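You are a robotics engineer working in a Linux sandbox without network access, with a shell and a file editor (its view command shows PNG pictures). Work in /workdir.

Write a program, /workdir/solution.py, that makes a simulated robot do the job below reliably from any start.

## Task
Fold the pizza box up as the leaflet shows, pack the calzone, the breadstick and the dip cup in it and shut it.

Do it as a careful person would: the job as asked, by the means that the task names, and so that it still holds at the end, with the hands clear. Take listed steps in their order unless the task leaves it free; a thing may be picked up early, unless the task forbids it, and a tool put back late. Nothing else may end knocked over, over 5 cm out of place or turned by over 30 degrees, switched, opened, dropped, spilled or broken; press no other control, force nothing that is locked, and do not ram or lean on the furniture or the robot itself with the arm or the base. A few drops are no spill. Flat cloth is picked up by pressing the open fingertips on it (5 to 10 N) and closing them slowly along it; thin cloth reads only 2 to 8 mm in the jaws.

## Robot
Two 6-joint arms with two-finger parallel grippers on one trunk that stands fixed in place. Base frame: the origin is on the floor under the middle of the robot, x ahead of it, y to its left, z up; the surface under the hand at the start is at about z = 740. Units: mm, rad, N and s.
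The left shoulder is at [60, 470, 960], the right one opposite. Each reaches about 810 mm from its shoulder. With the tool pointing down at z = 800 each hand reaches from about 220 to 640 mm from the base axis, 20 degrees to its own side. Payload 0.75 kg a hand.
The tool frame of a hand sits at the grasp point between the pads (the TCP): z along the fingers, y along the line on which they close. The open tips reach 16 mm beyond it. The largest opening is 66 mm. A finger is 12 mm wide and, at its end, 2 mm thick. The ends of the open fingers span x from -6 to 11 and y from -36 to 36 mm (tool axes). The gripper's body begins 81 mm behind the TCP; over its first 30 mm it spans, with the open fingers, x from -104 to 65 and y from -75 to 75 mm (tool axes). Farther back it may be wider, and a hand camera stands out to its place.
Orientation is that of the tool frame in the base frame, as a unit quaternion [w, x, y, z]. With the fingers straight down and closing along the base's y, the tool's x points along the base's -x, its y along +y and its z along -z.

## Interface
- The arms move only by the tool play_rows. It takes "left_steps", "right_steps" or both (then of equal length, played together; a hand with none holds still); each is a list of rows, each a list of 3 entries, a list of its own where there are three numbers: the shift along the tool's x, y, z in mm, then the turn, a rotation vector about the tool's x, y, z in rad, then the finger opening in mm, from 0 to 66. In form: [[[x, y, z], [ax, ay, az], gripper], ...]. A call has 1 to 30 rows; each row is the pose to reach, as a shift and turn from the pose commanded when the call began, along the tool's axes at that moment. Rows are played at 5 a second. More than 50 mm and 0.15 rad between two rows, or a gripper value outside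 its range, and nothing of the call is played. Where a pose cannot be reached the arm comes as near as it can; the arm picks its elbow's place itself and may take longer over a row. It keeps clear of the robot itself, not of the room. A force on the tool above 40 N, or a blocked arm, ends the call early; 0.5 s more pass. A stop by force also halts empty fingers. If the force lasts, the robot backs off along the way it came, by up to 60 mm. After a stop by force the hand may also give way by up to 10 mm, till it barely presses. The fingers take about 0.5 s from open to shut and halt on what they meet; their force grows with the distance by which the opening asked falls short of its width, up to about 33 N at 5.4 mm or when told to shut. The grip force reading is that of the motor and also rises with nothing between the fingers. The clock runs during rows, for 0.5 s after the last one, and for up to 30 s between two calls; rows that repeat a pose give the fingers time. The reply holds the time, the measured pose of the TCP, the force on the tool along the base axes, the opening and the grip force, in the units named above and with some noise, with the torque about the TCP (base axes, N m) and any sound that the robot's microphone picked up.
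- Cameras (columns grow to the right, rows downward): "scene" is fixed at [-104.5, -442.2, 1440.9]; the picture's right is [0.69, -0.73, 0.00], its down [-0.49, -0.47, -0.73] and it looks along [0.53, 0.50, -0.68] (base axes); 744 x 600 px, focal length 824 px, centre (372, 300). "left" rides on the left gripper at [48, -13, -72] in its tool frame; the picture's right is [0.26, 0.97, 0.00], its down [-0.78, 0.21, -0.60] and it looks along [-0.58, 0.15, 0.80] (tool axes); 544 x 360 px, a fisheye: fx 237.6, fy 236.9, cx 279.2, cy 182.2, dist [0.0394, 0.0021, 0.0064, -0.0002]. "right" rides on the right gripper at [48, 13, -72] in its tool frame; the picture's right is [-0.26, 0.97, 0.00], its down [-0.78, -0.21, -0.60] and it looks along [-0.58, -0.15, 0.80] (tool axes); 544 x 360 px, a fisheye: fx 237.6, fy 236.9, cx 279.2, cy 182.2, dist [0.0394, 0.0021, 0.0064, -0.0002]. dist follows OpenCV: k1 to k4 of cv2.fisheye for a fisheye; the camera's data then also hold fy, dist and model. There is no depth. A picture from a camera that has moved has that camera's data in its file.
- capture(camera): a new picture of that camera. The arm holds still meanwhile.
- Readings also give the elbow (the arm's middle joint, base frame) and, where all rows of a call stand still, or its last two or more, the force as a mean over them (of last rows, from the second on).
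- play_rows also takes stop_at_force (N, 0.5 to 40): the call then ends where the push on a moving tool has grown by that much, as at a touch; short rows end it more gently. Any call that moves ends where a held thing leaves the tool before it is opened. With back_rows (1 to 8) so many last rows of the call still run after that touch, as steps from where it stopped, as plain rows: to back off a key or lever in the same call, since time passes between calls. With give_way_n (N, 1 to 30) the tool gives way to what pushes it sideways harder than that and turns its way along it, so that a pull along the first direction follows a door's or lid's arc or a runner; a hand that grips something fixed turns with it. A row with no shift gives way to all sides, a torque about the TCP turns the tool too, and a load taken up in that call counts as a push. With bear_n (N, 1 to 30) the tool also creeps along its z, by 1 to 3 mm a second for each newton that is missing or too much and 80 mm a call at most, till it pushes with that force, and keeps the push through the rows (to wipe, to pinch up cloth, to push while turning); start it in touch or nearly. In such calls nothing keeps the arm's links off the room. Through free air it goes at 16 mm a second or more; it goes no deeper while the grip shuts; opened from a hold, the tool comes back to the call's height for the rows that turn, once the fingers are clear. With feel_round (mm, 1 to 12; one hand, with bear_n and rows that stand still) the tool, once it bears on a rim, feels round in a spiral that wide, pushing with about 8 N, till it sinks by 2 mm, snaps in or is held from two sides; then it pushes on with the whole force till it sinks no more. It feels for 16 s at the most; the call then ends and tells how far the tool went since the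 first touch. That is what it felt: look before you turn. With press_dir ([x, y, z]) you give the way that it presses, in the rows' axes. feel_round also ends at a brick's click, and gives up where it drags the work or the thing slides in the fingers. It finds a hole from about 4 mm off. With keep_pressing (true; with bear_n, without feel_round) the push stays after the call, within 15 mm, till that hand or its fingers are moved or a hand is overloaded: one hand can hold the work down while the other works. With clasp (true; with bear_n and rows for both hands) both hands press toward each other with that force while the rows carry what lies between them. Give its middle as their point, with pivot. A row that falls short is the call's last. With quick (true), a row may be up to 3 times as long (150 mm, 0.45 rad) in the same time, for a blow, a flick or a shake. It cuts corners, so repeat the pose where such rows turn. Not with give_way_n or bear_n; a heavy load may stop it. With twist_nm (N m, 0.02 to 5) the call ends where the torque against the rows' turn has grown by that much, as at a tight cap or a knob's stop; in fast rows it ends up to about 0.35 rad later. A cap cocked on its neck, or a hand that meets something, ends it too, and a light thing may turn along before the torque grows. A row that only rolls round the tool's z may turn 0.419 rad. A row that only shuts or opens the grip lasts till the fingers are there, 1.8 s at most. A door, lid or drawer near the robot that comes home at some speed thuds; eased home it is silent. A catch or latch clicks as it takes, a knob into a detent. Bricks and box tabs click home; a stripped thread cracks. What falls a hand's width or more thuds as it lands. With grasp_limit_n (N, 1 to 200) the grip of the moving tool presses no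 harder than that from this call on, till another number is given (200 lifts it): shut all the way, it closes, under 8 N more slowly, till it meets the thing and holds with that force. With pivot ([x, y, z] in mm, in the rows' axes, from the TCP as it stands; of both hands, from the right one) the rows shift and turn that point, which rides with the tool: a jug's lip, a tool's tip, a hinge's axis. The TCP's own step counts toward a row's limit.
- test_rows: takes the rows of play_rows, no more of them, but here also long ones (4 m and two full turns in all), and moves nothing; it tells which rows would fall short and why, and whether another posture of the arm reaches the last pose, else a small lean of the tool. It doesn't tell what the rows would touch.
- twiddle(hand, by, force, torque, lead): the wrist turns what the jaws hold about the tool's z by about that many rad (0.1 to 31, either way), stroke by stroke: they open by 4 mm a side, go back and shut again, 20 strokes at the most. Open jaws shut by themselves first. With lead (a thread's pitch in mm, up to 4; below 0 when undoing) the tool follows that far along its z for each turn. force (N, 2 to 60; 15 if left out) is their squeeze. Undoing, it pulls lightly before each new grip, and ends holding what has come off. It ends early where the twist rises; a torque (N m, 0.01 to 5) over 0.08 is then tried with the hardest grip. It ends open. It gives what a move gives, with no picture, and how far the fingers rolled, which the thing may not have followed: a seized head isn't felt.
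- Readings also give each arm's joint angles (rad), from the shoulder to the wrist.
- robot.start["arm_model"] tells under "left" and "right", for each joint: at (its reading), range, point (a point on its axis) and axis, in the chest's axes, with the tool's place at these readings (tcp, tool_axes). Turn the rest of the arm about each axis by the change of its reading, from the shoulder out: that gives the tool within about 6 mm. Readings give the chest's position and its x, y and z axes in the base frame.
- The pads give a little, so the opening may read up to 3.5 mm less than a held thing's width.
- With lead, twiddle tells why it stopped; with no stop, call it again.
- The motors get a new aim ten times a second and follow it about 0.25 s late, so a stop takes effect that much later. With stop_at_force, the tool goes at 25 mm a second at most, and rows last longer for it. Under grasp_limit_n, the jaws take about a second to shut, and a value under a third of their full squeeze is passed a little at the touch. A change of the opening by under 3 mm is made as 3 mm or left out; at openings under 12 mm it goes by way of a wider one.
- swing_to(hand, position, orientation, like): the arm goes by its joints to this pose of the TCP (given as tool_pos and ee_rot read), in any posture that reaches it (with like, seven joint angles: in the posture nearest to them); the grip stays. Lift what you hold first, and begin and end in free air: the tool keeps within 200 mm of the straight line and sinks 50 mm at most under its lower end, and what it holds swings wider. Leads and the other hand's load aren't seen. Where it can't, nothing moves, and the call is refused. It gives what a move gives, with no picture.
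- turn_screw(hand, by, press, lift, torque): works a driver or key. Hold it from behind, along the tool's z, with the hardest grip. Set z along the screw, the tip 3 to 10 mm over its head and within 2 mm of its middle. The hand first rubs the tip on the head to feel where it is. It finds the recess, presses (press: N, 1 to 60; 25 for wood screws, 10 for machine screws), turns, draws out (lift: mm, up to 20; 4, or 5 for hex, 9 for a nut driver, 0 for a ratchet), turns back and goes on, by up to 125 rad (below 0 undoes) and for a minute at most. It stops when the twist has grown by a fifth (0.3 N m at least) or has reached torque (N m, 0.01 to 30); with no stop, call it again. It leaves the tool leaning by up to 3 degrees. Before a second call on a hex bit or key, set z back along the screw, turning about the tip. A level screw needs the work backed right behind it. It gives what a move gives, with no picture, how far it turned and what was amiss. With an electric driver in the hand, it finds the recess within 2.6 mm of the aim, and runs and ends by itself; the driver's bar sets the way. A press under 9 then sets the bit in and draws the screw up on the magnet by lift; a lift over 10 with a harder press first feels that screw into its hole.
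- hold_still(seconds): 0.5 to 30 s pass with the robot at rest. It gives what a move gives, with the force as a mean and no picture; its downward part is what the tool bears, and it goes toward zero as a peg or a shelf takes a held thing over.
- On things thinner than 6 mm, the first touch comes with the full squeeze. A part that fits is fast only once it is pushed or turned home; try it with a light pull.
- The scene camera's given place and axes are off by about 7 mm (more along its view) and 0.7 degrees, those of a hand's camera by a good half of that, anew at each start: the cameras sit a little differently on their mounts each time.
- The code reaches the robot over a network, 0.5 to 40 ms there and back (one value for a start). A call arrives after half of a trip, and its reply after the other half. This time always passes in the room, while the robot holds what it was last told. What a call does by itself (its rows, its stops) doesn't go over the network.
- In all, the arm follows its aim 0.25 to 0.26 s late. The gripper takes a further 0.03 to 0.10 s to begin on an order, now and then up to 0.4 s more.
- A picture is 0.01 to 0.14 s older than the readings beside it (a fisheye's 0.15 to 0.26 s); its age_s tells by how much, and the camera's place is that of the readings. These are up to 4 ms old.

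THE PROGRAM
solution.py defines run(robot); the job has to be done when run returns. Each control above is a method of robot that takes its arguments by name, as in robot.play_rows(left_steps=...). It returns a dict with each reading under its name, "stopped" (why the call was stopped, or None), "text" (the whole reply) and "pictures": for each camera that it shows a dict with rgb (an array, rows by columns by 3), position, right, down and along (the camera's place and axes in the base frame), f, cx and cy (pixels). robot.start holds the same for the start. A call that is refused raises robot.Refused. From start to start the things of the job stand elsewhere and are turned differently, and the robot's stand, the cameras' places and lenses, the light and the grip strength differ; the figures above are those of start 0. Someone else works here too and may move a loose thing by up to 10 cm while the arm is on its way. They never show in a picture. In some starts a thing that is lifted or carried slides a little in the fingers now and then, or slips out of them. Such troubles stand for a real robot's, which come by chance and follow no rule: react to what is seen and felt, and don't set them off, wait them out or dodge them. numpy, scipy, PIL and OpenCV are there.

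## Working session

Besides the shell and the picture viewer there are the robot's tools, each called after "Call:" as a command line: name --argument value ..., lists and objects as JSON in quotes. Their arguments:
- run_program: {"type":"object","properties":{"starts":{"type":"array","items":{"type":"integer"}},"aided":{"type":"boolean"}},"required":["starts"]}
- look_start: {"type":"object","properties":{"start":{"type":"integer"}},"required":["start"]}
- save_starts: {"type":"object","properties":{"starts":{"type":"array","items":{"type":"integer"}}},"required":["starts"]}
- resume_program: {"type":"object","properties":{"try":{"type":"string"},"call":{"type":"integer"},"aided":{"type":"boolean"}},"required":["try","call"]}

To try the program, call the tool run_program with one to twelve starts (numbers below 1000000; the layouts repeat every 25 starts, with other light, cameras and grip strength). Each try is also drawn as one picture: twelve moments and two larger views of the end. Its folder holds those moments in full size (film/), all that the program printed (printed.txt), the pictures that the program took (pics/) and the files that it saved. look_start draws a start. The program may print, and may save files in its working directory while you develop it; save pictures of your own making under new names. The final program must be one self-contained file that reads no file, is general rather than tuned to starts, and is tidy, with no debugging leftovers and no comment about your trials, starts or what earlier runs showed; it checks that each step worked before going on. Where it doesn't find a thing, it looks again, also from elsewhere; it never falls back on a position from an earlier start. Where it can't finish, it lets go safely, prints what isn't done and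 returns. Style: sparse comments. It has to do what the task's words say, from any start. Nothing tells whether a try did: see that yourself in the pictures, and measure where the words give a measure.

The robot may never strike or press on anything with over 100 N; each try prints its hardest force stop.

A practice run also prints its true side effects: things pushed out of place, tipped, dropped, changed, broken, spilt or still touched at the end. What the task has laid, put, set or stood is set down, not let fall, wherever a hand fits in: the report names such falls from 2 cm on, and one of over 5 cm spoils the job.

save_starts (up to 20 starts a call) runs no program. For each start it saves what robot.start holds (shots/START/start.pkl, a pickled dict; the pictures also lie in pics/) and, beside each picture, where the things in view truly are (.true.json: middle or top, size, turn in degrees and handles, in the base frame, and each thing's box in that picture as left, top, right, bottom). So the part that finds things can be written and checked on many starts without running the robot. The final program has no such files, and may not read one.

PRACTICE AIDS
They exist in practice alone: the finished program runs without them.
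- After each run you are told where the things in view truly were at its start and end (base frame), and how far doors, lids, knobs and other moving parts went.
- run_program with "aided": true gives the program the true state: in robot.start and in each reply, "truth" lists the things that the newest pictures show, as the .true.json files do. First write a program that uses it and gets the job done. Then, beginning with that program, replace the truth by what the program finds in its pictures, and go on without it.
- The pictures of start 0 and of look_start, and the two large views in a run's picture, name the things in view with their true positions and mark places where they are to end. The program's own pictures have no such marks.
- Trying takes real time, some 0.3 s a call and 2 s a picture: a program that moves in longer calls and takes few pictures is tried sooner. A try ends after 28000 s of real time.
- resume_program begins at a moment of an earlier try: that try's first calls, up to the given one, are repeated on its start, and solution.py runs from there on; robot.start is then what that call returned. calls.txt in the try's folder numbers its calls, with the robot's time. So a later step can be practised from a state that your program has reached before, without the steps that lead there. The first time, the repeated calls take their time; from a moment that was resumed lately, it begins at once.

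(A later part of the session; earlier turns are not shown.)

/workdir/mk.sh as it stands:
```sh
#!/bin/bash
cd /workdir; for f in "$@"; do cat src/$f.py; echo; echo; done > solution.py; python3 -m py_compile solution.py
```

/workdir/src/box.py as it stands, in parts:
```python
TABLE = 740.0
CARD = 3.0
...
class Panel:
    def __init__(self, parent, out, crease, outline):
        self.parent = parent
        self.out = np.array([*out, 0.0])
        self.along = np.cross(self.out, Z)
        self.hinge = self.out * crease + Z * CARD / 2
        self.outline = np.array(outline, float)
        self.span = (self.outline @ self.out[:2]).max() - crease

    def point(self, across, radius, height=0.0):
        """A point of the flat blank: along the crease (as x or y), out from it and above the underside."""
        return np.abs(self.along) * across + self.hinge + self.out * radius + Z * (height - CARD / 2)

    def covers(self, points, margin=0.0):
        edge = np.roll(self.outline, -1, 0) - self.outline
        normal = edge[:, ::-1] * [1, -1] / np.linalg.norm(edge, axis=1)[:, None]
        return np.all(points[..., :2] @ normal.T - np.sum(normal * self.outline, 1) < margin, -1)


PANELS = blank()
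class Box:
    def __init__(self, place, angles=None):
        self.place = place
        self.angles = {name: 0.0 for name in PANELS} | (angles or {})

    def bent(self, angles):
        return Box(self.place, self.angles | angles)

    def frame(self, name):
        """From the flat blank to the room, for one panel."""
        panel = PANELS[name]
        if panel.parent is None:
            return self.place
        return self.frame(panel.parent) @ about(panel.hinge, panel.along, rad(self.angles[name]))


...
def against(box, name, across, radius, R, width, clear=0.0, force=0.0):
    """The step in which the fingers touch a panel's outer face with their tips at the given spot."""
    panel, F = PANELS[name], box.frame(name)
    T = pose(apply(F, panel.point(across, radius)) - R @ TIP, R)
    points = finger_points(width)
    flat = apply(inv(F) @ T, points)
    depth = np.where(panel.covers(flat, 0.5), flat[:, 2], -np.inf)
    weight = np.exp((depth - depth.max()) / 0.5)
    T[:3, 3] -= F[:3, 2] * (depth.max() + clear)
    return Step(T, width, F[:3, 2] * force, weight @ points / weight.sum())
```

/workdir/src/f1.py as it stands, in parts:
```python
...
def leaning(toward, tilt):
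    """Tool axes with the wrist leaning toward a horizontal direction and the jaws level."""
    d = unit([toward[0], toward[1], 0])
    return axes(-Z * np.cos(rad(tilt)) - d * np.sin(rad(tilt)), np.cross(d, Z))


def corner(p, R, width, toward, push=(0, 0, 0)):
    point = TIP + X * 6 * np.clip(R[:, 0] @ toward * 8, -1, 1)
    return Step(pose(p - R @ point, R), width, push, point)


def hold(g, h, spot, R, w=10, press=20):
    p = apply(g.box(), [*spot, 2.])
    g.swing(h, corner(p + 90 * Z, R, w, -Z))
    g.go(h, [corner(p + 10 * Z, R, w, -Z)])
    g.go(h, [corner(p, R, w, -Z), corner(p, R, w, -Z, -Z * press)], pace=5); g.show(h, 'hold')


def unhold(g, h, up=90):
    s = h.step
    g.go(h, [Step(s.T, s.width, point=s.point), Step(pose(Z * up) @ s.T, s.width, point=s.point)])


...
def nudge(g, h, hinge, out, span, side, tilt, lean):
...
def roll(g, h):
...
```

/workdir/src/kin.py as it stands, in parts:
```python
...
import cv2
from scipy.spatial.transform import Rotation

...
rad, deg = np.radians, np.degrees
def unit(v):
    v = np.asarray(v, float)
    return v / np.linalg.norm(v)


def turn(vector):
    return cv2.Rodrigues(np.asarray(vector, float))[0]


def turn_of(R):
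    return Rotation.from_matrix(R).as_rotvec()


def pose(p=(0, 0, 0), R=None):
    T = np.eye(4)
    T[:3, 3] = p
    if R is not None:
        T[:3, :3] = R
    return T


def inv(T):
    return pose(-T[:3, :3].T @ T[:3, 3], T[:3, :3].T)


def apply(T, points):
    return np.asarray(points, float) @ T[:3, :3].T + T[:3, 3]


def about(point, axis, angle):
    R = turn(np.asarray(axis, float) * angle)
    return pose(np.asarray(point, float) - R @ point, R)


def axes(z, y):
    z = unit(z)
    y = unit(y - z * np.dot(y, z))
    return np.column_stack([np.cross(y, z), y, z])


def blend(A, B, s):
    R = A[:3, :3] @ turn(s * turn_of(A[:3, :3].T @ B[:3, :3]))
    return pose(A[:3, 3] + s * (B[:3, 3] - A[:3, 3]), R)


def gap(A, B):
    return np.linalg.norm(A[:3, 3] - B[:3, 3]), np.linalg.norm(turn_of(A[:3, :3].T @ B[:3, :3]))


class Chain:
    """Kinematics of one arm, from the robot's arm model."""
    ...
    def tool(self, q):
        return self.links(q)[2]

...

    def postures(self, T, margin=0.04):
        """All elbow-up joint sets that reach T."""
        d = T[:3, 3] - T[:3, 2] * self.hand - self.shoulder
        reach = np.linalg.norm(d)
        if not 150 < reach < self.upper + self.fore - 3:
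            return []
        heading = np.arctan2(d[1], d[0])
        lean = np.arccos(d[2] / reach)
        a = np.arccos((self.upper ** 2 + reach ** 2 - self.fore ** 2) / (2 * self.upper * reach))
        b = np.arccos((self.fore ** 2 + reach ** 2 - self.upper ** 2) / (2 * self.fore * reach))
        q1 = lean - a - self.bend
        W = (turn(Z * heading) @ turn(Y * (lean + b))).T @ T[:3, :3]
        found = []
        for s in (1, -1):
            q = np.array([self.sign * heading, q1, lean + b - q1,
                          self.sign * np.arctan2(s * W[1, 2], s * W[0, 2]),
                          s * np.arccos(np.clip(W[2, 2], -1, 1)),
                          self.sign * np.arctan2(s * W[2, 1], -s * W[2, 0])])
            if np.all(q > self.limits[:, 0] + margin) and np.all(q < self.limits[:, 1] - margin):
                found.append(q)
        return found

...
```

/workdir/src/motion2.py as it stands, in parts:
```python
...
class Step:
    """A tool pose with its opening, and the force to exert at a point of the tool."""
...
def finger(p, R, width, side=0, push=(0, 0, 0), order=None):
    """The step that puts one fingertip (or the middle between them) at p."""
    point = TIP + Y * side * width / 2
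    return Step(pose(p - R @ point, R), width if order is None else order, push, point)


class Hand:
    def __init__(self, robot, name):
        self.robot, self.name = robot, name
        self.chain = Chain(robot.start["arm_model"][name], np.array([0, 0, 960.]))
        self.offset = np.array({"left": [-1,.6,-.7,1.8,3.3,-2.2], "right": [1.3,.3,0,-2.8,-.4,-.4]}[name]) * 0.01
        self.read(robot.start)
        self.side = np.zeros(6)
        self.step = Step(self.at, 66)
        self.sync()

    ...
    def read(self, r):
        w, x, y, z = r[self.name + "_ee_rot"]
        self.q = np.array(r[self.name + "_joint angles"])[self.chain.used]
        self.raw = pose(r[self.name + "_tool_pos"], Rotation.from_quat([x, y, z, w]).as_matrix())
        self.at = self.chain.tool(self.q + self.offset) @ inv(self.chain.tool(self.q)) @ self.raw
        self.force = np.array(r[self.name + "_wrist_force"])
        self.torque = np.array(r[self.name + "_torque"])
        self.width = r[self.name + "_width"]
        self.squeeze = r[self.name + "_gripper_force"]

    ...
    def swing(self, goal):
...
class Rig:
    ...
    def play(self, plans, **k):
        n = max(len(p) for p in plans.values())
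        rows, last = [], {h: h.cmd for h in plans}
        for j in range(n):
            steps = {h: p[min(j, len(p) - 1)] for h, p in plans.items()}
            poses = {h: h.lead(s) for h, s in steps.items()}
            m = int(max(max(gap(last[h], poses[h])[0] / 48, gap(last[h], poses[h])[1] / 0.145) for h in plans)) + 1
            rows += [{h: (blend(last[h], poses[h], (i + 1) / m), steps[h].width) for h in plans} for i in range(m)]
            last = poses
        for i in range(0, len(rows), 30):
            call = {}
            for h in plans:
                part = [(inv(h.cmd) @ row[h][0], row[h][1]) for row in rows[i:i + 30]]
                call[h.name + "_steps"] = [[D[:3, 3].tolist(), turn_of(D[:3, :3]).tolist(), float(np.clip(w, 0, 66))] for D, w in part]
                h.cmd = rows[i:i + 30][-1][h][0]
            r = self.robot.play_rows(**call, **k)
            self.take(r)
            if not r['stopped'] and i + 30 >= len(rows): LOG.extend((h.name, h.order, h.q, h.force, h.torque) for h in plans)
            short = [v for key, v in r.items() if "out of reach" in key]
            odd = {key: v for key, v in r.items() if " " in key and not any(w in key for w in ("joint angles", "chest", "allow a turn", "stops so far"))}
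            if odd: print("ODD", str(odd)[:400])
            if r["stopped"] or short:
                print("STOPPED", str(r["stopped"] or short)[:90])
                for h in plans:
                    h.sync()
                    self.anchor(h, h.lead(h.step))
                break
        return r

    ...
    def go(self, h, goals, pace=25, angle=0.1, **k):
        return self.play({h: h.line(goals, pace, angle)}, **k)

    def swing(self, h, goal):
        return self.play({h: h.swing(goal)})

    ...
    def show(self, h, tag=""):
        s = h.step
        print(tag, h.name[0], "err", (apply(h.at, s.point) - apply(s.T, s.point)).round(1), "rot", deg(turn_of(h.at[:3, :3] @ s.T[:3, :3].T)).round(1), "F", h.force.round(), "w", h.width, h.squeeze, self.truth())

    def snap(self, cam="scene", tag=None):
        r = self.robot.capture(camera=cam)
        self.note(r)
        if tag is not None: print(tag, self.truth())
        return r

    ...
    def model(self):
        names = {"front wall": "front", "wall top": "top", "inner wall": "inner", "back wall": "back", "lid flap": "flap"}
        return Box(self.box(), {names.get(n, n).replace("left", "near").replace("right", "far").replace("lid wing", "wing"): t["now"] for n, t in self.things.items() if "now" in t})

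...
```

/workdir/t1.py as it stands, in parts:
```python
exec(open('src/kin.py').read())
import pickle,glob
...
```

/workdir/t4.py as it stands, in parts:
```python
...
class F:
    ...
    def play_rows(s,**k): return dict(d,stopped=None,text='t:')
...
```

View /workdir/v/a.png

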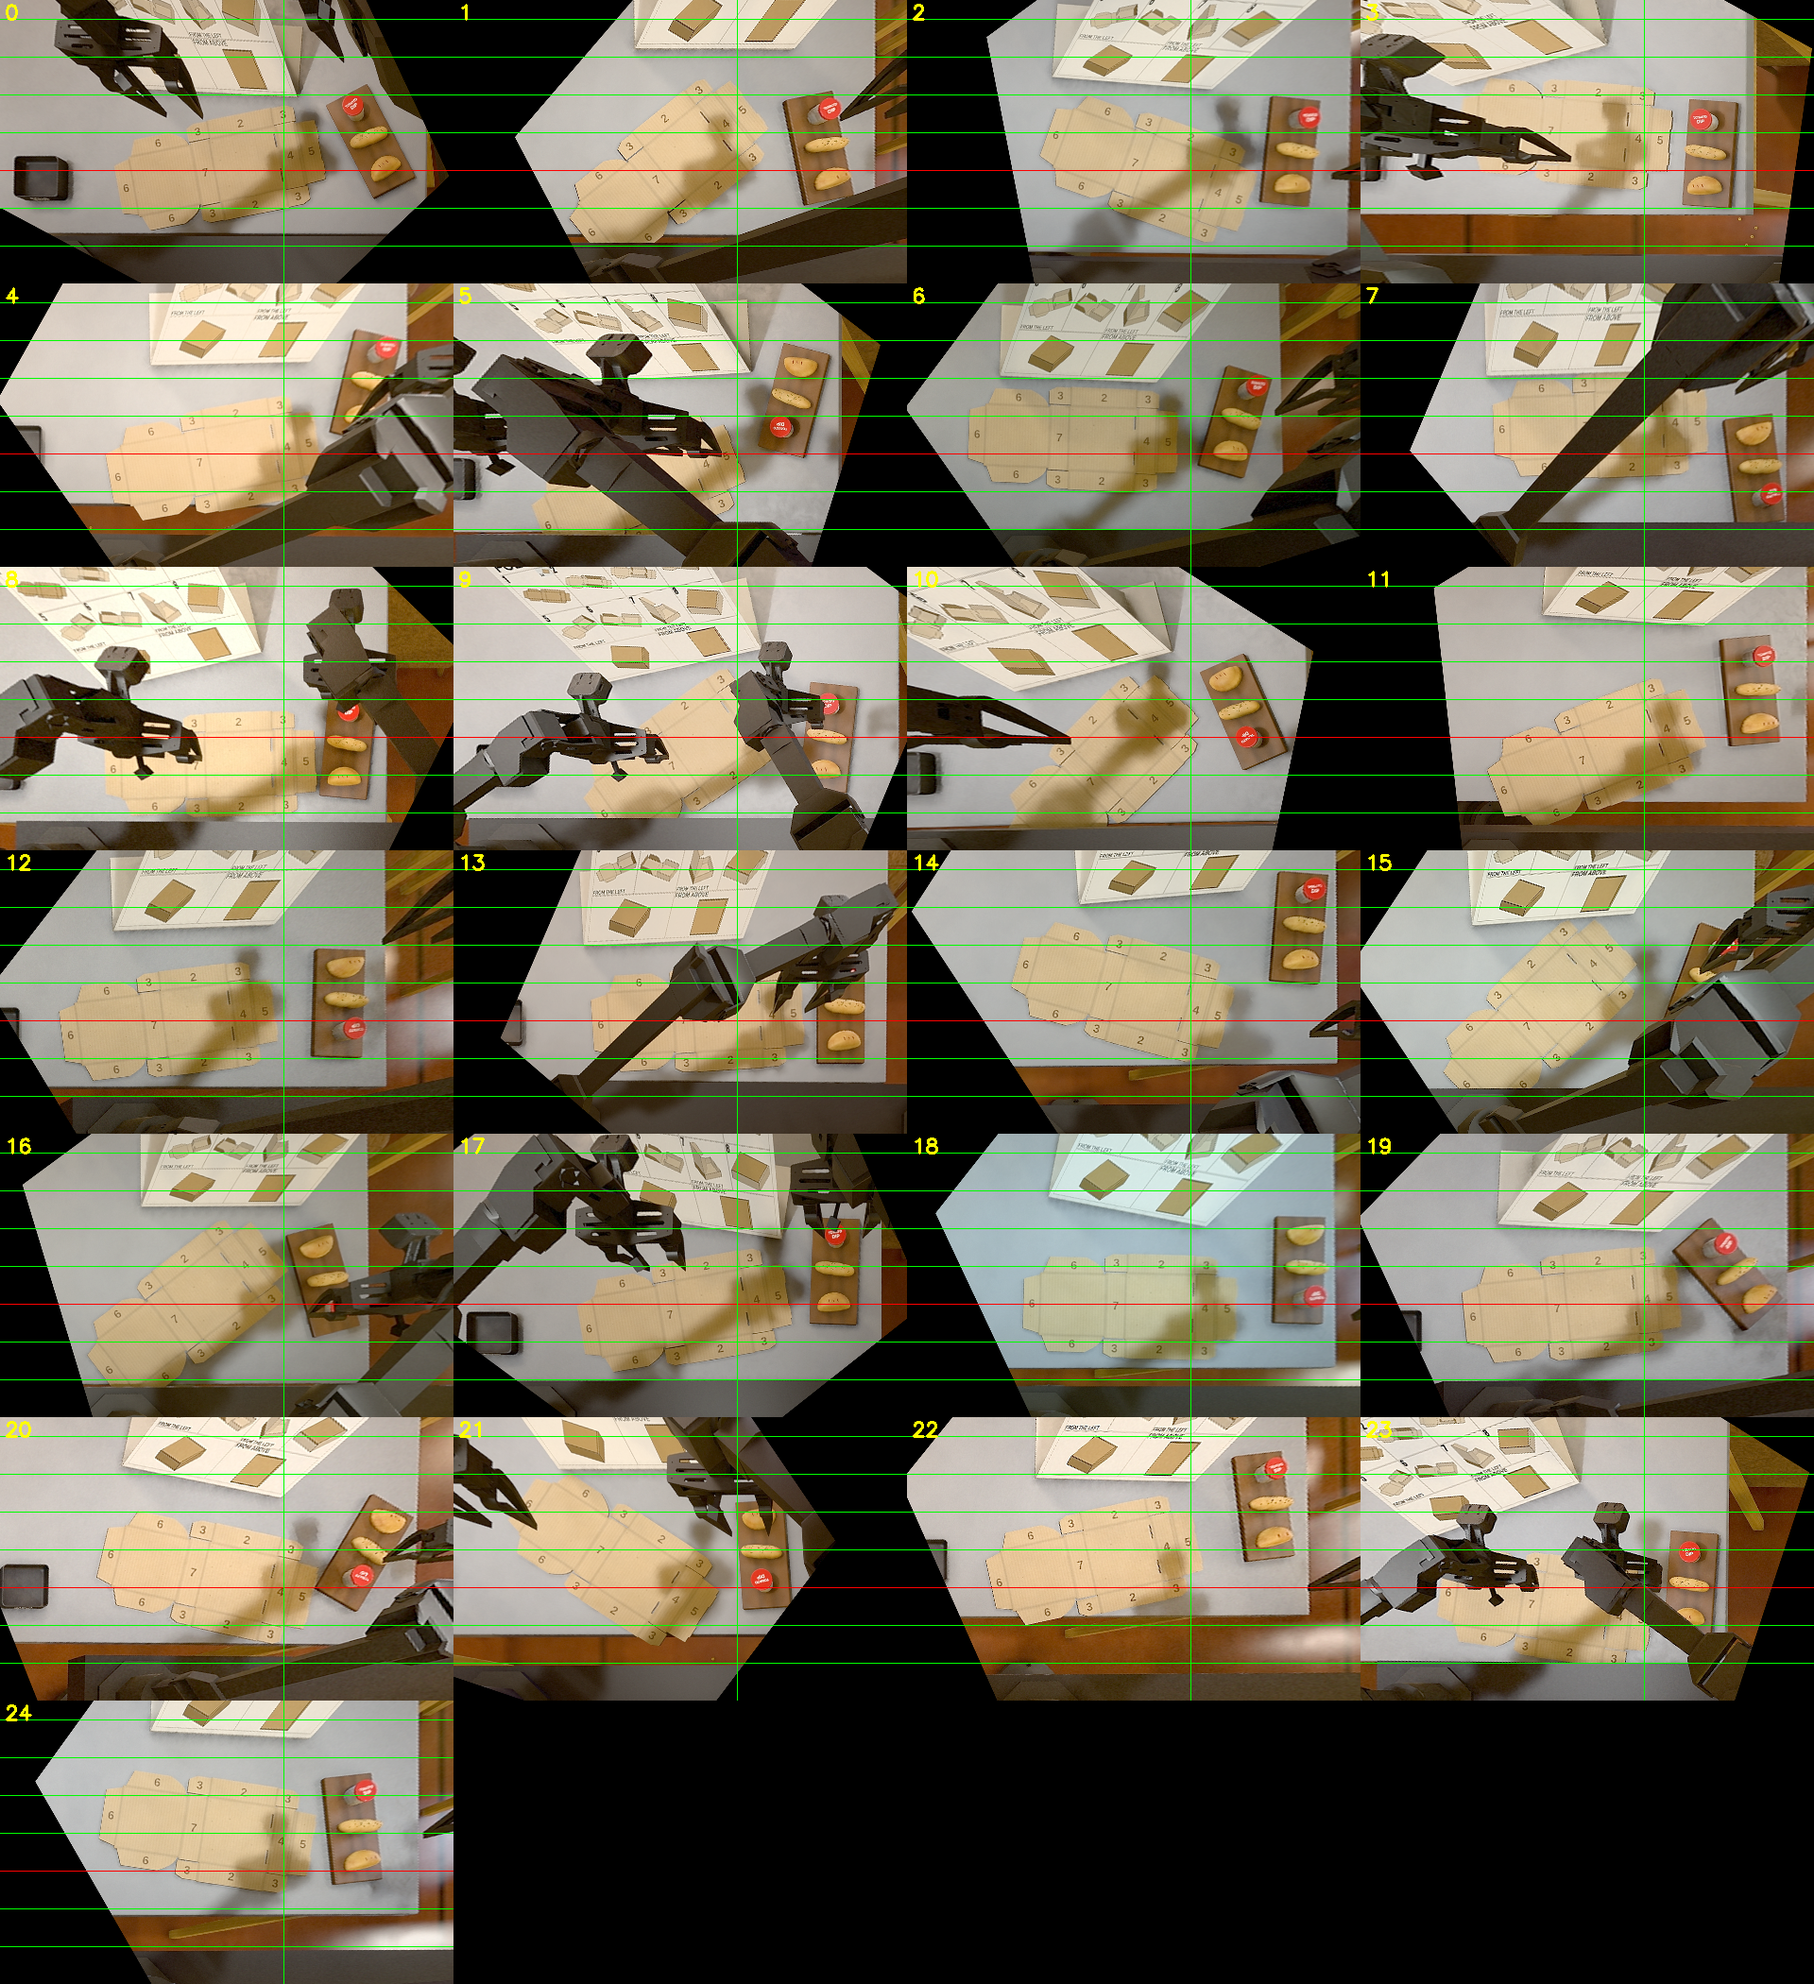

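```bash
cd /workdir
cat >> src/f1.py <<'E'


def drag(g, h, spot, to, lean=0, press=10):
    R = turn(-X * rad(lean)) @ g.box()[:3, :3] @ axes(-Z, X)
    p = apply(g.box(), [*spot, 2. + 6 * np.sin(rad(lean))]); d = np.r_[np.array(to) - g.box()[:2, 3], 0]
    g.swing(h, finger(p + 90 * Z, R, 50))
    f = -press * Z + 0.4 * press * unit(d)
    g.go(h, [finger(p + 8 * Z, R, 50), finger(p, R, 50), finger(p, R, 50, 0, -press * Z), finger(p, R, 50, 0, f), finger(p + d, R, 50, 0, f)], pace=10); g.show(h, 'drag')
    unhold(g, h)


def raise_front(g, h, R, V=1):
    box = g.model()
    a0 = box.angles["inner"]
    def S(a, f=0, clear=0, r=33):
        s = against(box.bent({"front": a, "inner": a0 + min(a, 20)}), "inner", 0, r, R, 0, clear, f)
        return s
    start = corner(apply(box.place, [0, -215, 2]), R, 0, -Z)
    g.swing(h, Step(pose(Z * 90) @ start.T, 0))
    g.go(h, [start, corner(apply(box.place, [0, -197, 2]), R, 0, -Z)], pace=15); g.show(h, 'under')
    for a in (10, 20, 35, 50, 65, 80, 95, 105):
        g.go(h, S(a, 4), pace=12); g.show(h, a)
    g.snap("left")
    g.go(h, [S(80, 2), S(60), S(40), S(30, clear=15)], pace=20); g.snap("left"); g.show(h, 'end')
E
cat > src/e12.py <<'E'
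def run(robot):
    g = Rig(robot); L, R = g.L, g.R
    g.snap(); g.snap("left"); g.snap("right")
    g.swing(R, finger(apply(g.box(), [0, -430, 200]), axes(-Z, Y), 0))
    drag(g, L, (0, 0), (380, 185)); g.snap("left", "")
    B = g.box()[:3, :3]
    nudge(g, L, (0, -149.4), (0, -1), 49.3, 1, 42, 0)
    hold(g, L, (0, 15), leaning(g.box()[:3, 1], 35))
    g.snap("left", "")
    raise_front(g, R, leaning(B @ [-0.2, -1, 0], 42))
    g.swing(R, finger(apply(g.box(), [0, -330, 200]), axes(-Z, Y), 0))
    unhold(g, L)
    g.snap(tag='')
E
./mk.sh kin motion2 box f1 e12
```

```text
(no output)
```

Call:
resume_program --try "runs/026_start0" --call 96 --aided true

```text
start 0: the program crashed; ended at 221 s after 11 calls; force stops 0; side effects: none; picture: runs/029_start0/film.png
truly, at the start (base frame, mm): pizza box middle [416.0, 110.0, 741.0], turned 11.0 degrees; calzone middle [398.0, -261.0, 761.0], turned -55.0 degrees; pizza box inside top [416.0, 111.0, 743.0], turned 11.0 degrees; breadstick middle [474.0, -222.0, 760.0], turned -68.0 degrees; dip cup middle [545.0, -185.0, 762.0], turned -52.0 degrees; pizza box left side middle [306.0, 88.0, 741.0], turned to 0.0 degrees (shut 90.0, open 0.0); pizza box left front ear middle [329.0, -27.0, 741.0], turned to -0.0 degrees (shut 90.0, open 0.0); pizza box front wall middle [439.0, -5.0, 741.0], turned to -0.0 degrees (shut 90.0, open 0.0); pizza box wall top middle [445.0, -34.0, 741.0], turned to -0.0 degrees (shut 90.0, open 0.0); serving board middle [474.0, -222.0, 745.0], turned -62.0 degrees; pizza box left back ear middle [284.0, 202.0, 741.0], turned to 0.0 degrees (shut 90.0, open 0.0); pizza box inner wall middle [450.0, -62.0, 741.0], turned to 0.0 degrees (shut 90.0, open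 0.0); pizza box back wall middle [394.0, 225.0, 741.0], turned to -0.0 degrees (shut 90.0, open 0.0); pizza box right side middle [526.0, 132.0, 741.0], turned to 0.0 degrees (shut 90.0, open 0.0); pizza box right front ear middle [549.0, 16.0, 741.0], turned to -0.0 degrees (shut 90.0, open 0.0); pizza box right back ear middle [503.0, 246.0, 741.0], turned to 0.0 degrees (shut 90.0, open 0.0)
truly, at the end (base frame, mm): pizza box middle [385.0, 173.0, 742.0], turned 7.0 degrees; calzone middle [398.0, -261.0, 761.0], turned -55.0 degrees; pizza box inside top [385.0, 175.0, 743.0], turned 7.0 degrees; breadstick middle [474.0, -222.0, 760.0], turned -68.0 degrees; dip cup middle [545.0, -185.0, 762.0], turned -52.0 degrees; pizza box inner wall middle [408.0, 0.0, 742.0], turned to 0.0 degrees (shut 90.0, open 0.0); pizza box wall top middle [404.0, 29.0, 742.0], turned to 0.3 degrees (shut 90.0, open 0.0); pizza box front wall middle [400.0, 57.0, 742.0], turned to 0.0 degrees (shut 90.0, open 0.0); pizza box right front ear middle [465.0, 91.0, 776.0], turned to 81.6 degrees (shut 90.0, open 0.0); pizza box left front ear middle [329.0, 73.0, 776.0], turned to 81.4 degrees (shut 90.0, open 0.0); pizza box right side middle [480.0, 186.0, 765.0], turned to 68.6 degrees (shut 90.0, open 0.0); pizza box left side middle [290.0, 161.0, 765.0], turned to 68.6 degrees (shut 90.0, open 0.0); serving board middle [474.0, -222.0, 745.0], turned -62.0 degrees; pizza box right back ear middle [442.0, 277.0, 775.0], turned to 74.7 degrees (shut 90.0, open 0.0); pizza box left back ear middle [303.0, 260.0, 775.0], turned to 73.4 degrees (shut 90.0, open 0.0); pizza box back wall middle [370.0, 290.0, 741.0], turned to -0.0 degrees (shut 90.0, open 0.0)
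truly, parts that move: pizza box left side turns from 90 (shut) to 0 (open) degrees: 0 at the start, 0 to 68.8 on the way, 68.6 at the end; pizza box left front ear turns from 90 (shut) to 0 (open) degrees: -0 at the start, -0 to 81.6 on the way, 81.4 at the end; pizza box front wall turns from 90 (shut) to 0 (open) degrees: -0 at the start, -0 to -0 on the way, 0 at the end; pizza box wall top turns from 90 (shut) to 0 (open) degrees: -0 at the start, -0 to 0.3 on the way, 0.3 at the end; pizza box left back ear turns from 90 (shut) to 0 (open) degrees: 0 at the start, 0 to 73.6 on the way, 73.4 at the end; pizza box inner wall turns from 90 (shut) to 0 (open) degrees: 0 at the start, 0 to 0 on the way, 0 at the end; pizza box back wall turns from 90 (shut) to 0 (open) degrees: -0 at the start, -0 to -0 on the way, -0 at the end; pizza box right side turns from 90 (shut) to 0 (open) degrees: 0 at the start, 0 to 68.8 on the way, 68.6 at the end
drag l err [-1.4  1.  -0.2] rot [ 0.5 -0.1  0.4] F [ 7. -9.  3.] w 50.0 0.0 [385, 173, 741] 7  rs=69 rbe=75 rfe=82 lbe=73 lfe=81 ls=69
 [385, 173, 742] 7  
Traceback (most recent call last):
  File "solution.py", line 602, in run
    nudge(g, L, (0, -149.4), (0, -1), 49.3, 1, 42, 0)
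    ~~~~~^^^^^^^^^^^^^^^^^^^^^^^^^^^^^^^^^^^^^^^^^^^^
  File "solution.py", line 509, in nudge
    g.go(h, [S(low, w0, z=15), S(low, w0, z=5)])
    ~~~~^^^^^^^^^^^^^^^^^^^^^^^^^^^^^^^^^^^^^^^^
  File "solution.py", line 271, in go
    return self.play({h: h.line(goals, pace, angle)}, **k)
           ~~~~~~~~~^^^^^^^^^^^^^^^^^^^^^^^^^^^^^^^^^^^^^^
  File "solution.py", line 236, in play
    poses = {h: h.lead(s) for h, s in steps.items()}
                ~~~~~~^^^
  File "solution.py", line 181, in lead
    raise Stuck(f"{self.name} arm cannot reach {step.T[:3, 3].round()} {self.aim} {q}")
<run_path>.Stuck: left arm cannot reach [409.  -2. 771.] [ 0.94  1.16  0.53 -0.03  1.5   1.07] None
```

```bash
cd /workdir
python3 - <<'E'
s=open('src/kin.py').read()
i=s.index('    def postures(')
s=s[:i]+'''    def solve(self, T):
        """The elbow-up joint angles that reach T, or None."""
        d = T[:3, 3] - T[:3, 2] * self.hand - self.shoulder
        reach = np.linalg.norm(d)
        if not 150 < reach < self.upper + self.fore - 1:
            return None
        heading = np.arctan2(d[1], d[0])
        lean = np.arccos(d[2] / reach)
        a = np.arccos((self.upper ** 2 + reach ** 2 - self.fore ** 2) / (2 * self.upper * reach))
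        b = np.arccos((self.fore ** 2 + reach ** 2 - self.upper ** 2) / (2 * self.fore * reach))
        W = (turn(Z * heading) @ turn(Y * (lean + b))).T @ T[:3, :3]
        return np.array([self.sign * heading, lean - a - self.bend, a + b + self.bend,
                         self.sign * np.arctan2(W[1, 2], W[0, 2]),
                         np.arccos(np.clip(W[2, 2], -1, 1)),
                         self.sign * np.arctan2(W[2, 1], -W[2, 0])])
'''
s=s.replace('''def pose(p=''','''def cross(a, b):
    return np.array([a[1] * b[2] - a[2] * b[1], a[2] * b[0] - a[0] * b[2], a[0] * b[1] - a[1] * b[0]])


def pose(p=''').replace("np.column_stack([np.cross(y, z), y, z])","np.column_stack([cross(y, z), y, z])")
open('src/kin2.py','w').write(s)
s=open('src/box.py').read()
s=s.replace('''        self.span = (self.outline @ self.out[:2]).max() - crease
''','''        self.span = (self.outline @ self.out[:2]).max() - crease
        edge = np.roll(self.outline, -1, 0) - self.outline
        self.normals = edge[:, ::-1] * [1, -1] / np.linalg.norm(edge, axis=1)[:, None]
        self.reach = np.sum(self.normals * self.outline, 1)
        rim = [a + e * s for a, e in zip(self.outline, edge) for s in np.arange(0, 1, 1 / (np.linalg.norm(e) // 9 + 1))]
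        grid = np.mgrid[-140:140:20, -200:360:20].reshape(2, -1).T
        cloud = np.vstack([rim, grid[self.covers(grid, -5)]])
        self.cloud = np.column_stack([cloud, np.full(len(cloud), CARD / 2)])
''').replace('''        edge = np.roll(self.outline, -1, 0) - self.outline
        normal = edge[:, ::-1] * [1, -1] / np.linalg.norm(edge, axis=1)[:, None]
        return np.all(points[..., :2] @ normal.T - np.sum(normal * self.outline, 1) < margin, -1)
''','''        return np.all(points[..., :2] @ self.normals.T - self.reach < margin, -1)
''').replace('''        return self.frame(panel.parent) @ about(panel.hinge, panel.along, rad(self.angles[name]))
''','''        if name not in self.frames:
            self.frames[name] = self.frame(panel.parent) @ about(panel.hinge, panel.along, rad(self.angles[name]))
        return self.frames[name]

    def raised(self):
        """Points on the panels that stand off the table, and the panel of each."""
        if self.cloud is None:
            points = np.vstack([apply(self.frame(name), panel.cloud) for name, panel in PANELS.items()])
            names = np.concatenate([[name] * len(panel.cloud) for name, panel in PANELS.items()])
            high = points[:, 2] > TABLE + 8
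            self.cloud = points[high], names[high]
        return self.cloud
''').replace('''        self.angles = {name: 0.0 for name in PANELS} | (angles or {})
''','''        self.angles = {name: 0.0 for name in PANELS} | (angles or {})
        self.frames, self.cloud = {}, None
''').replace("weight @ points / weight.sum())","weight @ points / weight.sum(), box)")
open('src/box2.py','w').write(s)
E
cat > src/arm.py <<'E'
STIFFNESS = np.array([75, 300, 310, 58, 115, 12]) * 1000
TIP = np.array([2.5, 0, 16])
PLATFORM = (175, 833)
BODY = np.array([(0, -52, -97, 27), (0, 52, -97, 27), (0, -18, -103, 32), (0, 18, -103, 32), (-79, 0, -105, 29),
                 (-45, 0, -115, 26), (48, 0, -82, 22), (0, 0, -135, 38), (0, 0, -168, 36), (0, 0, -200, 38)], float)
KNUCKLES = np.array([14, 26, 40, 56, 74])


class Stuck(Exception):
    pass


class Step:
    """A tool pose with its opening, the force to exert at a point of the tool, and the box's shape by then."""

    def __init__(self, T, width, push=(0, 0, 0), point=TIP, box=None):
        self.T, self.width, self.box = T, width, box
        self.push, self.point = np.array(push, float), np.array(point, float)

    def toward(self, other, s):
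        point = self.point + s * (other.point - self.point)
        T = blend(self.T @ pose(self.point), other.T @ pose(other.point), s) @ pose(-point)
        return Step(T, self.width + s * (other.width - self.width), self.push + s * (other.push - self.push), point)

    def moved(self, shift=(0, 0, 0), width=None, push=(0, 0, 0)):
        return Step(pose(shift) @ self.T, self.width if width is None else width, push, self.point, self.box)


def finger(p, R, width, side=0, push=(0, 0, 0), order=None):
    """The step that puts one fingertip (or the middle between them) at p."""
    point = TIP + Y * side * width / 2
    return Step(pose(p - R @ point, R), width if order is None else order, push, point)


def corner(p, R, width, push=(0, 0, 0)):
    """The step that puts the lowest corner of the fingertips at p."""
    lowest = np.clip(-8 * R[2, :2], -1, 1) * [6, width / 2 + 2]
    point = TIP + np.r_[lowest, 0]
    return Step(pose(p - R @ point, R), width, push, point)


def leaning(heading, tilt, roll=0):
    """Tool axes with the wrist leaning toward a heading; the jaws are level at roll 0 and 180."""
    d = np.array([np.cos(rad(heading)), np.sin(rad(heading)), 0])
    return axes(-Z * np.cos(rad(tilt)) - d * np.sin(rad(tilt)), cross(d, Z)) @ turn(Z * rad(roll))


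class Arm:
    def __init__(self, start, name):
        self.name = name
        self.chain = Chain(start["arm_model"][name], np.array(start["chest position"]))
        self.offset = np.zeros(6)
        self.low = np.maximum(self.chain.limits[:, 0], [-9, -9, 0.3, -9, 0.2, -9])
        self.high = np.minimum(self.chain.limits[:, 1], [9, 9, 9, 9, 2.1, 9])
        self.side = np.zeros(6)
        self.read(start)
        self.step = Step(self.at, 66)
        self.sync()

    def read(self, reply):
        w, x, y, z = reply[self.name + "_ee_rot"]
        self.q = np.array(reply[self.name + "_joint angles"])[self.chain.used]
        self.raw = pose(reply[self.name + "_tool_pos"], Rotation.from_quat([x, y, z, w]).as_matrix())
        self.force = np.array(reply[self.name + "_wrist_force"])
        self.width = reply[self.name + "_width"]
        self.squeeze = reply[self.name + "_gripper_force"]

    def placed(self, offset):
        return self.chain.tool(self.q + offset) @ inv(self.chain.tool(self.q)) @ self.raw

    @property
    def at(self):
        return self.placed(self.offset)

    def sync(self):
        self.step = Step(self.at, self.step.width)
        self.aim = self.strain = self.q + self.offset
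        self.command, self.anchored = self.raw, False

    def room(self, q):
        """How far the joints are from their limits."""
        return min((q - self.offset - self.low).min(), (self.high - q + self.offset).min())

    def balls(self, q, width):
        """Spheres that cover the fingers, the hand and the arm."""
        elbow, wrist, T, _ = self.chain.links(q)
        s = np.r_[KNUCKLES, KNUCKLES]
        side = np.repeat([-1, 1], len(KNUCKLES))
        fingers = np.column_stack([2.5 - 0.055 * s, side * (width / 2 + 0.2 * s), 16 - s, 4.5 + 0.19 * s])
        hand = np.vstack([fingers, BODY])
        links = [a + (b - a) * k for a, b in ((wrist, elbow), (elbow, self.chain.shoulder)) for k in np.arange(1, 7) / 6]
        return np.vstack([apply(T, hand[:, :3]), links]), np.r_[hand[:, 3], np.full(len(links), 42)]

    def lead(self, step):
        """The pose to command so that the soft arm ends in the step, with its force."""
        q = self.chain.solve(step.T)
        if q is None or np.abs(q - self.aim).max() > 0.9:
            raise Stuck(f"the {self.name} arm cannot reach {step.T[:3, 3].round()}")
        elbow, wrist, T, axis = self.chain.links(q)
        pivot = np.array([self.chain.shoulder] * 2 + [elbow] + [wrist] * 3)
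        bend = np.cross(apply(T, step.point) - pivot, step.push)
        bend = np.sum(axis * bend, 1) / STIFFNESS
        load = np.sum(axis * np.cross(wrist + 90 * T[:3, 2] - pivot, -Z), 1) / 1000
        strain = q + 0.05 * bend
        self.side = np.clip(self.side + (strain - self.strain) / 0.001, -1, 1)
        self.aim, self.step, self.strain = q, step, strain
        sag = load * [0, 0.041, 0.027, 0.11, 0.04, 0]
        rub = np.array([0.0016, 0.004 + 0.021 * abs(load[1]), 0.007, 0.0036, 0.0037, 0.0035])
        return self.chain.tool(q - self.offset - sag + bend + rub * self.side)

    def line(self, goals, pace=25, angle=0.1):
        a, steps = self.step, []
        for b in goals:
            d, t = gap(a.T, b.T)
            n = int(max(d / pace, t / angle, np.linalg.norm(b.push - a.push) / 6)) + 1
            steps += [a.toward(b, (i + 1) / n) for i in range(n)]
            a = b
        return steps


class Rig:
    """Moves both arms, clear of each other and of the room."""

    def __init__(self, robot):
        self.robot = robot
        self.left, self.right = Arm(robot.start, "left"), Arm(robot.start, "right")
        self.box = None
        self.behind = 560
        self.loose = np.empty((0, 4))
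        self.heard = ""

    def other(self, arm):
        return self.right if arm is self.left else self.left

    def take(self, reply):
        self.left.read(reply)
        self.right.read(reply)

    def anchor(self, arm):
        """Make the commanded pose known again; rows are counted from it."""
        x, y, z, w = Rotation.from_matrix(arm.command[:3, :3]).as_quat()
        try:
            self.take(self.robot.swing_to(hand=arm.name, position=arm.command[:3, 3].tolist(), orientation=[w, x, y, z]))
            arm.anchored = True
        except self.robot.Refused:
            pass

    def play(self, plans, **options):
        """Play steps on one or both arms; False if that was cut short."""
        rows, last = [], {arm: arm.command for arm in plans}
        for j in range(max(map(len, plans.values()))):
            steps = {arm: plan[min(j, len(plan) - 1)] for arm, plan in plans.items()}
            poses = {arm: arm.lead(step) for arm, step in steps.items()}
            n = int(max(np.max(np.array(gap(last[arm], poses[arm])) / (48, 0.145)) for arm in plans)) + 1
            rows += [{arm: (blend(last[arm], poses[arm], (i + 1) / n), steps[arm].width) for arm in plans} for i in range(n)]
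            last = poses
        for i in range(0, len(rows), 30):
            part, call = rows[i:i + 30], {}
            for arm in plans:
                moves = [(inv(arm.command) @ row[arm][0], row[arm][1]) for row in part]
                call[arm.name + "_steps"] = [[D[:3, 3].tolist(), turn_of(D[:3, :3]).tolist(), float(np.clip(width, 0, 66))]
                                             for D, width in moves]
                arm.command = part[-1][arm][0]
            reply = self.robot.play_rows(**call, **options)
            self.take(reply)
            if reply["stopped"] or any("out of reach" in key for key in reply):
                for arm in plans:
                    arm.sync()
                return False
        return True

    def go(self, arm, *goals, pace=25, angle=0.1, **options):
        return self.play({arm: arm.line(goals, pace, angle)}, **options)

    def grip(self, arm, width, rows=3, **options):
        return self.play({arm: [arm.step.moved(width=width, push=arm.step.push)] * rows}, **options)

    def clearance(self, arm, q, width, box=None, touch=(), beside=None):
        """The least room to spare around the arm, in mm; the fingers may touch the named panels."""
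        centre, radius = arm.balls(q, width)
        n = 2 * len(KNUCKLES)
        x, z = centre[:, 0], centre[:, 2]
        out = np.column_stack([x - PLATFORM[0], z - PLATFORM[1]])
        platform = np.linalg.norm(np.maximum(out, 0), axis=1) + np.minimum(out.max(1), 0)
        leaflet = (self.behind + 0.75 * (z - TABLE) - x) * 0.8
        room = [(platform - radius).min() - 4, (leaflet - radius).min(), (z - radius)[n:].min() - TABLE - 8]
        if beside is None:
            beside = self.other(arm).balls(self.other(arm).aim, self.other(arm).step.width)
        room.append((cdist(centre, beside[0]) - radius[:, None] - beside[1]).min() - 10)
        if len(self.loose):
            room.append((cdist(centre, self.loose[:, :3]) - radius[:, None] - self.loose[:, 3]).min() - 4)
        box = box or self.box
        if box is not None and len(box.raised()[0]):
            points, names = box.raised()
            apart = cdist(centre[:n + len(BODY)], points) - radius[:n + len(BODY), None]
            apart[n:] -= 5
            apart[:n, np.isin(names, touch)] = np.inf
            room.append(apart.min())
        return min(room)

    def merit(self, arm, steps, touch=(), beside=None):
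        """How comfortably the arm can go through the steps; below zero it cannot."""
        merit, last = 1.0, None
        for step in steps:
            q = arm.chain.solve(step.T)
            if q is None or last is not None and np.abs(q - last).max() > 2:
                return -9
            merit, last = min(merit, (arm.room(q) - 0.03) / 0.15), q
            if merit < 0:
                return merit - 1
        for step in steps:
            merit = min(merit, self.clearance(arm, arm.chain.solve(step.T), step.width, step.box, touch, beside) / 15)
            if merit < -1:
                break
        return merit

    def choose(self, arm, ways, steps_of, touch=(), beside=None):
        """Of (cost, way) pairs, the way with the best merit for its cost; None if none is possible."""
        best, found = -np.inf, None
        for cost, way in sorted(ways, key=lambda pair: pair[0]):
            if 1 - cost <= best:
                break
            merit = self.merit(arm, steps_of(way), touch, beside)
            if merit >= 0 and merit - cost > best:
                best, found = merit - cost, way
        return found

    def route(self, arm, goal, width):
        """Joint postures that lead to the goal through free air."""
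        def between(a, b, fine=1.0):
            n = int(np.abs((b - a) / [0.045, 0.045, 0.045, 0.09, 0.09, 0.11]).max() * fine) + 1
            return [a + (b - a) * (i + 1) / n for i in range(n)]

        def free(a, b):
            return all(self.clearance(arm, q, width) >= least and arm.chain.tool(q)[2, 3] > floor for q in between(a, b, 0.8))

        start = arm.aim
        least = min(10, self.clearance(arm, start, width) - 2, self.clearance(arm, goal, width) - 2)
        floor = min(TABLE + 70, arm.chain.tool(start)[2, 3] - 4, arm.chain.tool(goal)[2, 3] - 4)
        if free(start, goal):
            return between(start, goal)
        random = np.random.default_rng(0)
        for spread in np.linspace(0.1, 1, 150):
            lift = np.array([-arm.chain.shoulder[1] / 470 * -arm.chain.sign * 0.4, -0.6, 0.2, 0, 0, 0]) * spread
            lift = lift + random.normal(size=6) * spread * [0.3, 0.25, 0.25, 0.3, 0.3, 0.3]
            share = random.uniform(0, 0.5)
            a, b = (np.clip(start + (goal - start) * s + lift, arm.low + 0.15, arm.high - 0.15) for s in (share, 1 - share))
            if free(start, a) and free(b, goal) and free(a, b):
                return between(start, a) + between(a, b) + between(b, goal)
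        raise Stuck(f"the {self.name} arm finds no free way")

    def travel(self, arm, goal):
        q = arm.chain.solve(goal.T)
        if q is None:
            raise Stuck(f"the {arm.name} arm cannot reach {goal.T[:3, 3].round()}")
        for _ in range(3):
            if not arm.anchored:
                self.anchor(arm)
            path = self.route(arm, q, max(goal.width, arm.step.width))
            if self.play({arm: [Step(arm.chain.tool(p), goal.width) for p in path]}) and arm.anchored:
                return
        raise Stuck(f"the {arm.name} arm is held up on its way")
E
sed -i 's/^from scipy.spatial.transform import Rotation/from scipy.spatial.distance import cdist\nfrom scipy.spatial.transform import Rotation/' src/kin2.py
python3 - <<'E'
exec(open('src/kin2.py').read())
import pickle
d=pickle.load(open('shots/0/start.pkl','rb'))
print([k for k in d], d['chest position'])
for n in('left','right'):
    c=Chain(d['arm_model'][n],np.array(d['chest position'])); print(c.sign,c.shoulder,c.limits.T); q=np.array(d[n+'_joint angles'])[c.used]; print(q,c.solve(c.tool(q)),c.tool(q)[:3,3],d[n+'_tool_pos'])
print([pickle.load(open(f'shots/{i}/start.pkl','rb'))['chest position'] for i in range(8)])
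E
```

```text
['stopped', 'text', 't', 'left_tool_pos', 'left_ee_rot', 'left_wrist_force', 'left_torque', 'left_width', 'left_gripper_force', 'left_joint angles', 'left_elbow', 'right_tool_pos', 'right_ee_rot', 'right_wrist_force', 'right_torque', 'right_width', 'right_gripper_force', 'right_joint angles', 'right_elbow', 'chest position', 'chest axes', 'pictures', 'arm_model'] [0.0, -0.1, 959.8]
-1.0 [ 60.  469.9 959.8] [[-3.05433 -1.81514  0.03491 -3.05433 -1.8326  -3.05433]
 [ 3.05433  1.22173  3.10669  3.05433  2.19911  3.05433]]
[0.965 0.56  1.051 0.    1.552 0.96 ] [9.65000000e-01 5.60000000e-01 1.05100000e+00 3.95606388e-18
 1.55200000e+00 9.60000000e-01] [347.73090661  54.51210084 970.62462712] [347.8, 54.0, 971.3]
1.0 [  60.  -470.1  959.8] [[-3.05433 -1.81514  0.03491 -3.05433 -1.8326  -3.05433]
 [ 3.05433  1.22173  3.10669  3.05433  2.19911  3.05433]]
[ 0.475  0.183  1.536 -0.002  1.438  0.471] [ 0.475  0.183  1.536 -0.002  1.438  0.471] [ 421.88828158 -284.4361671   999.9227541 ] [421.9, -284.2, 1000.0]
[[0.0, -0.1, 959.8], [-0.1, -0.0, 959.9], [-0.1, -0.0, 960.1], [-0.0, -0.1, 960.4], [0.0, 0.0, 960.0], [0.1, -0.1, 960.0], [-0.1, -0.0, 959.9], [-0.0, -0.0, 960.0]]
```

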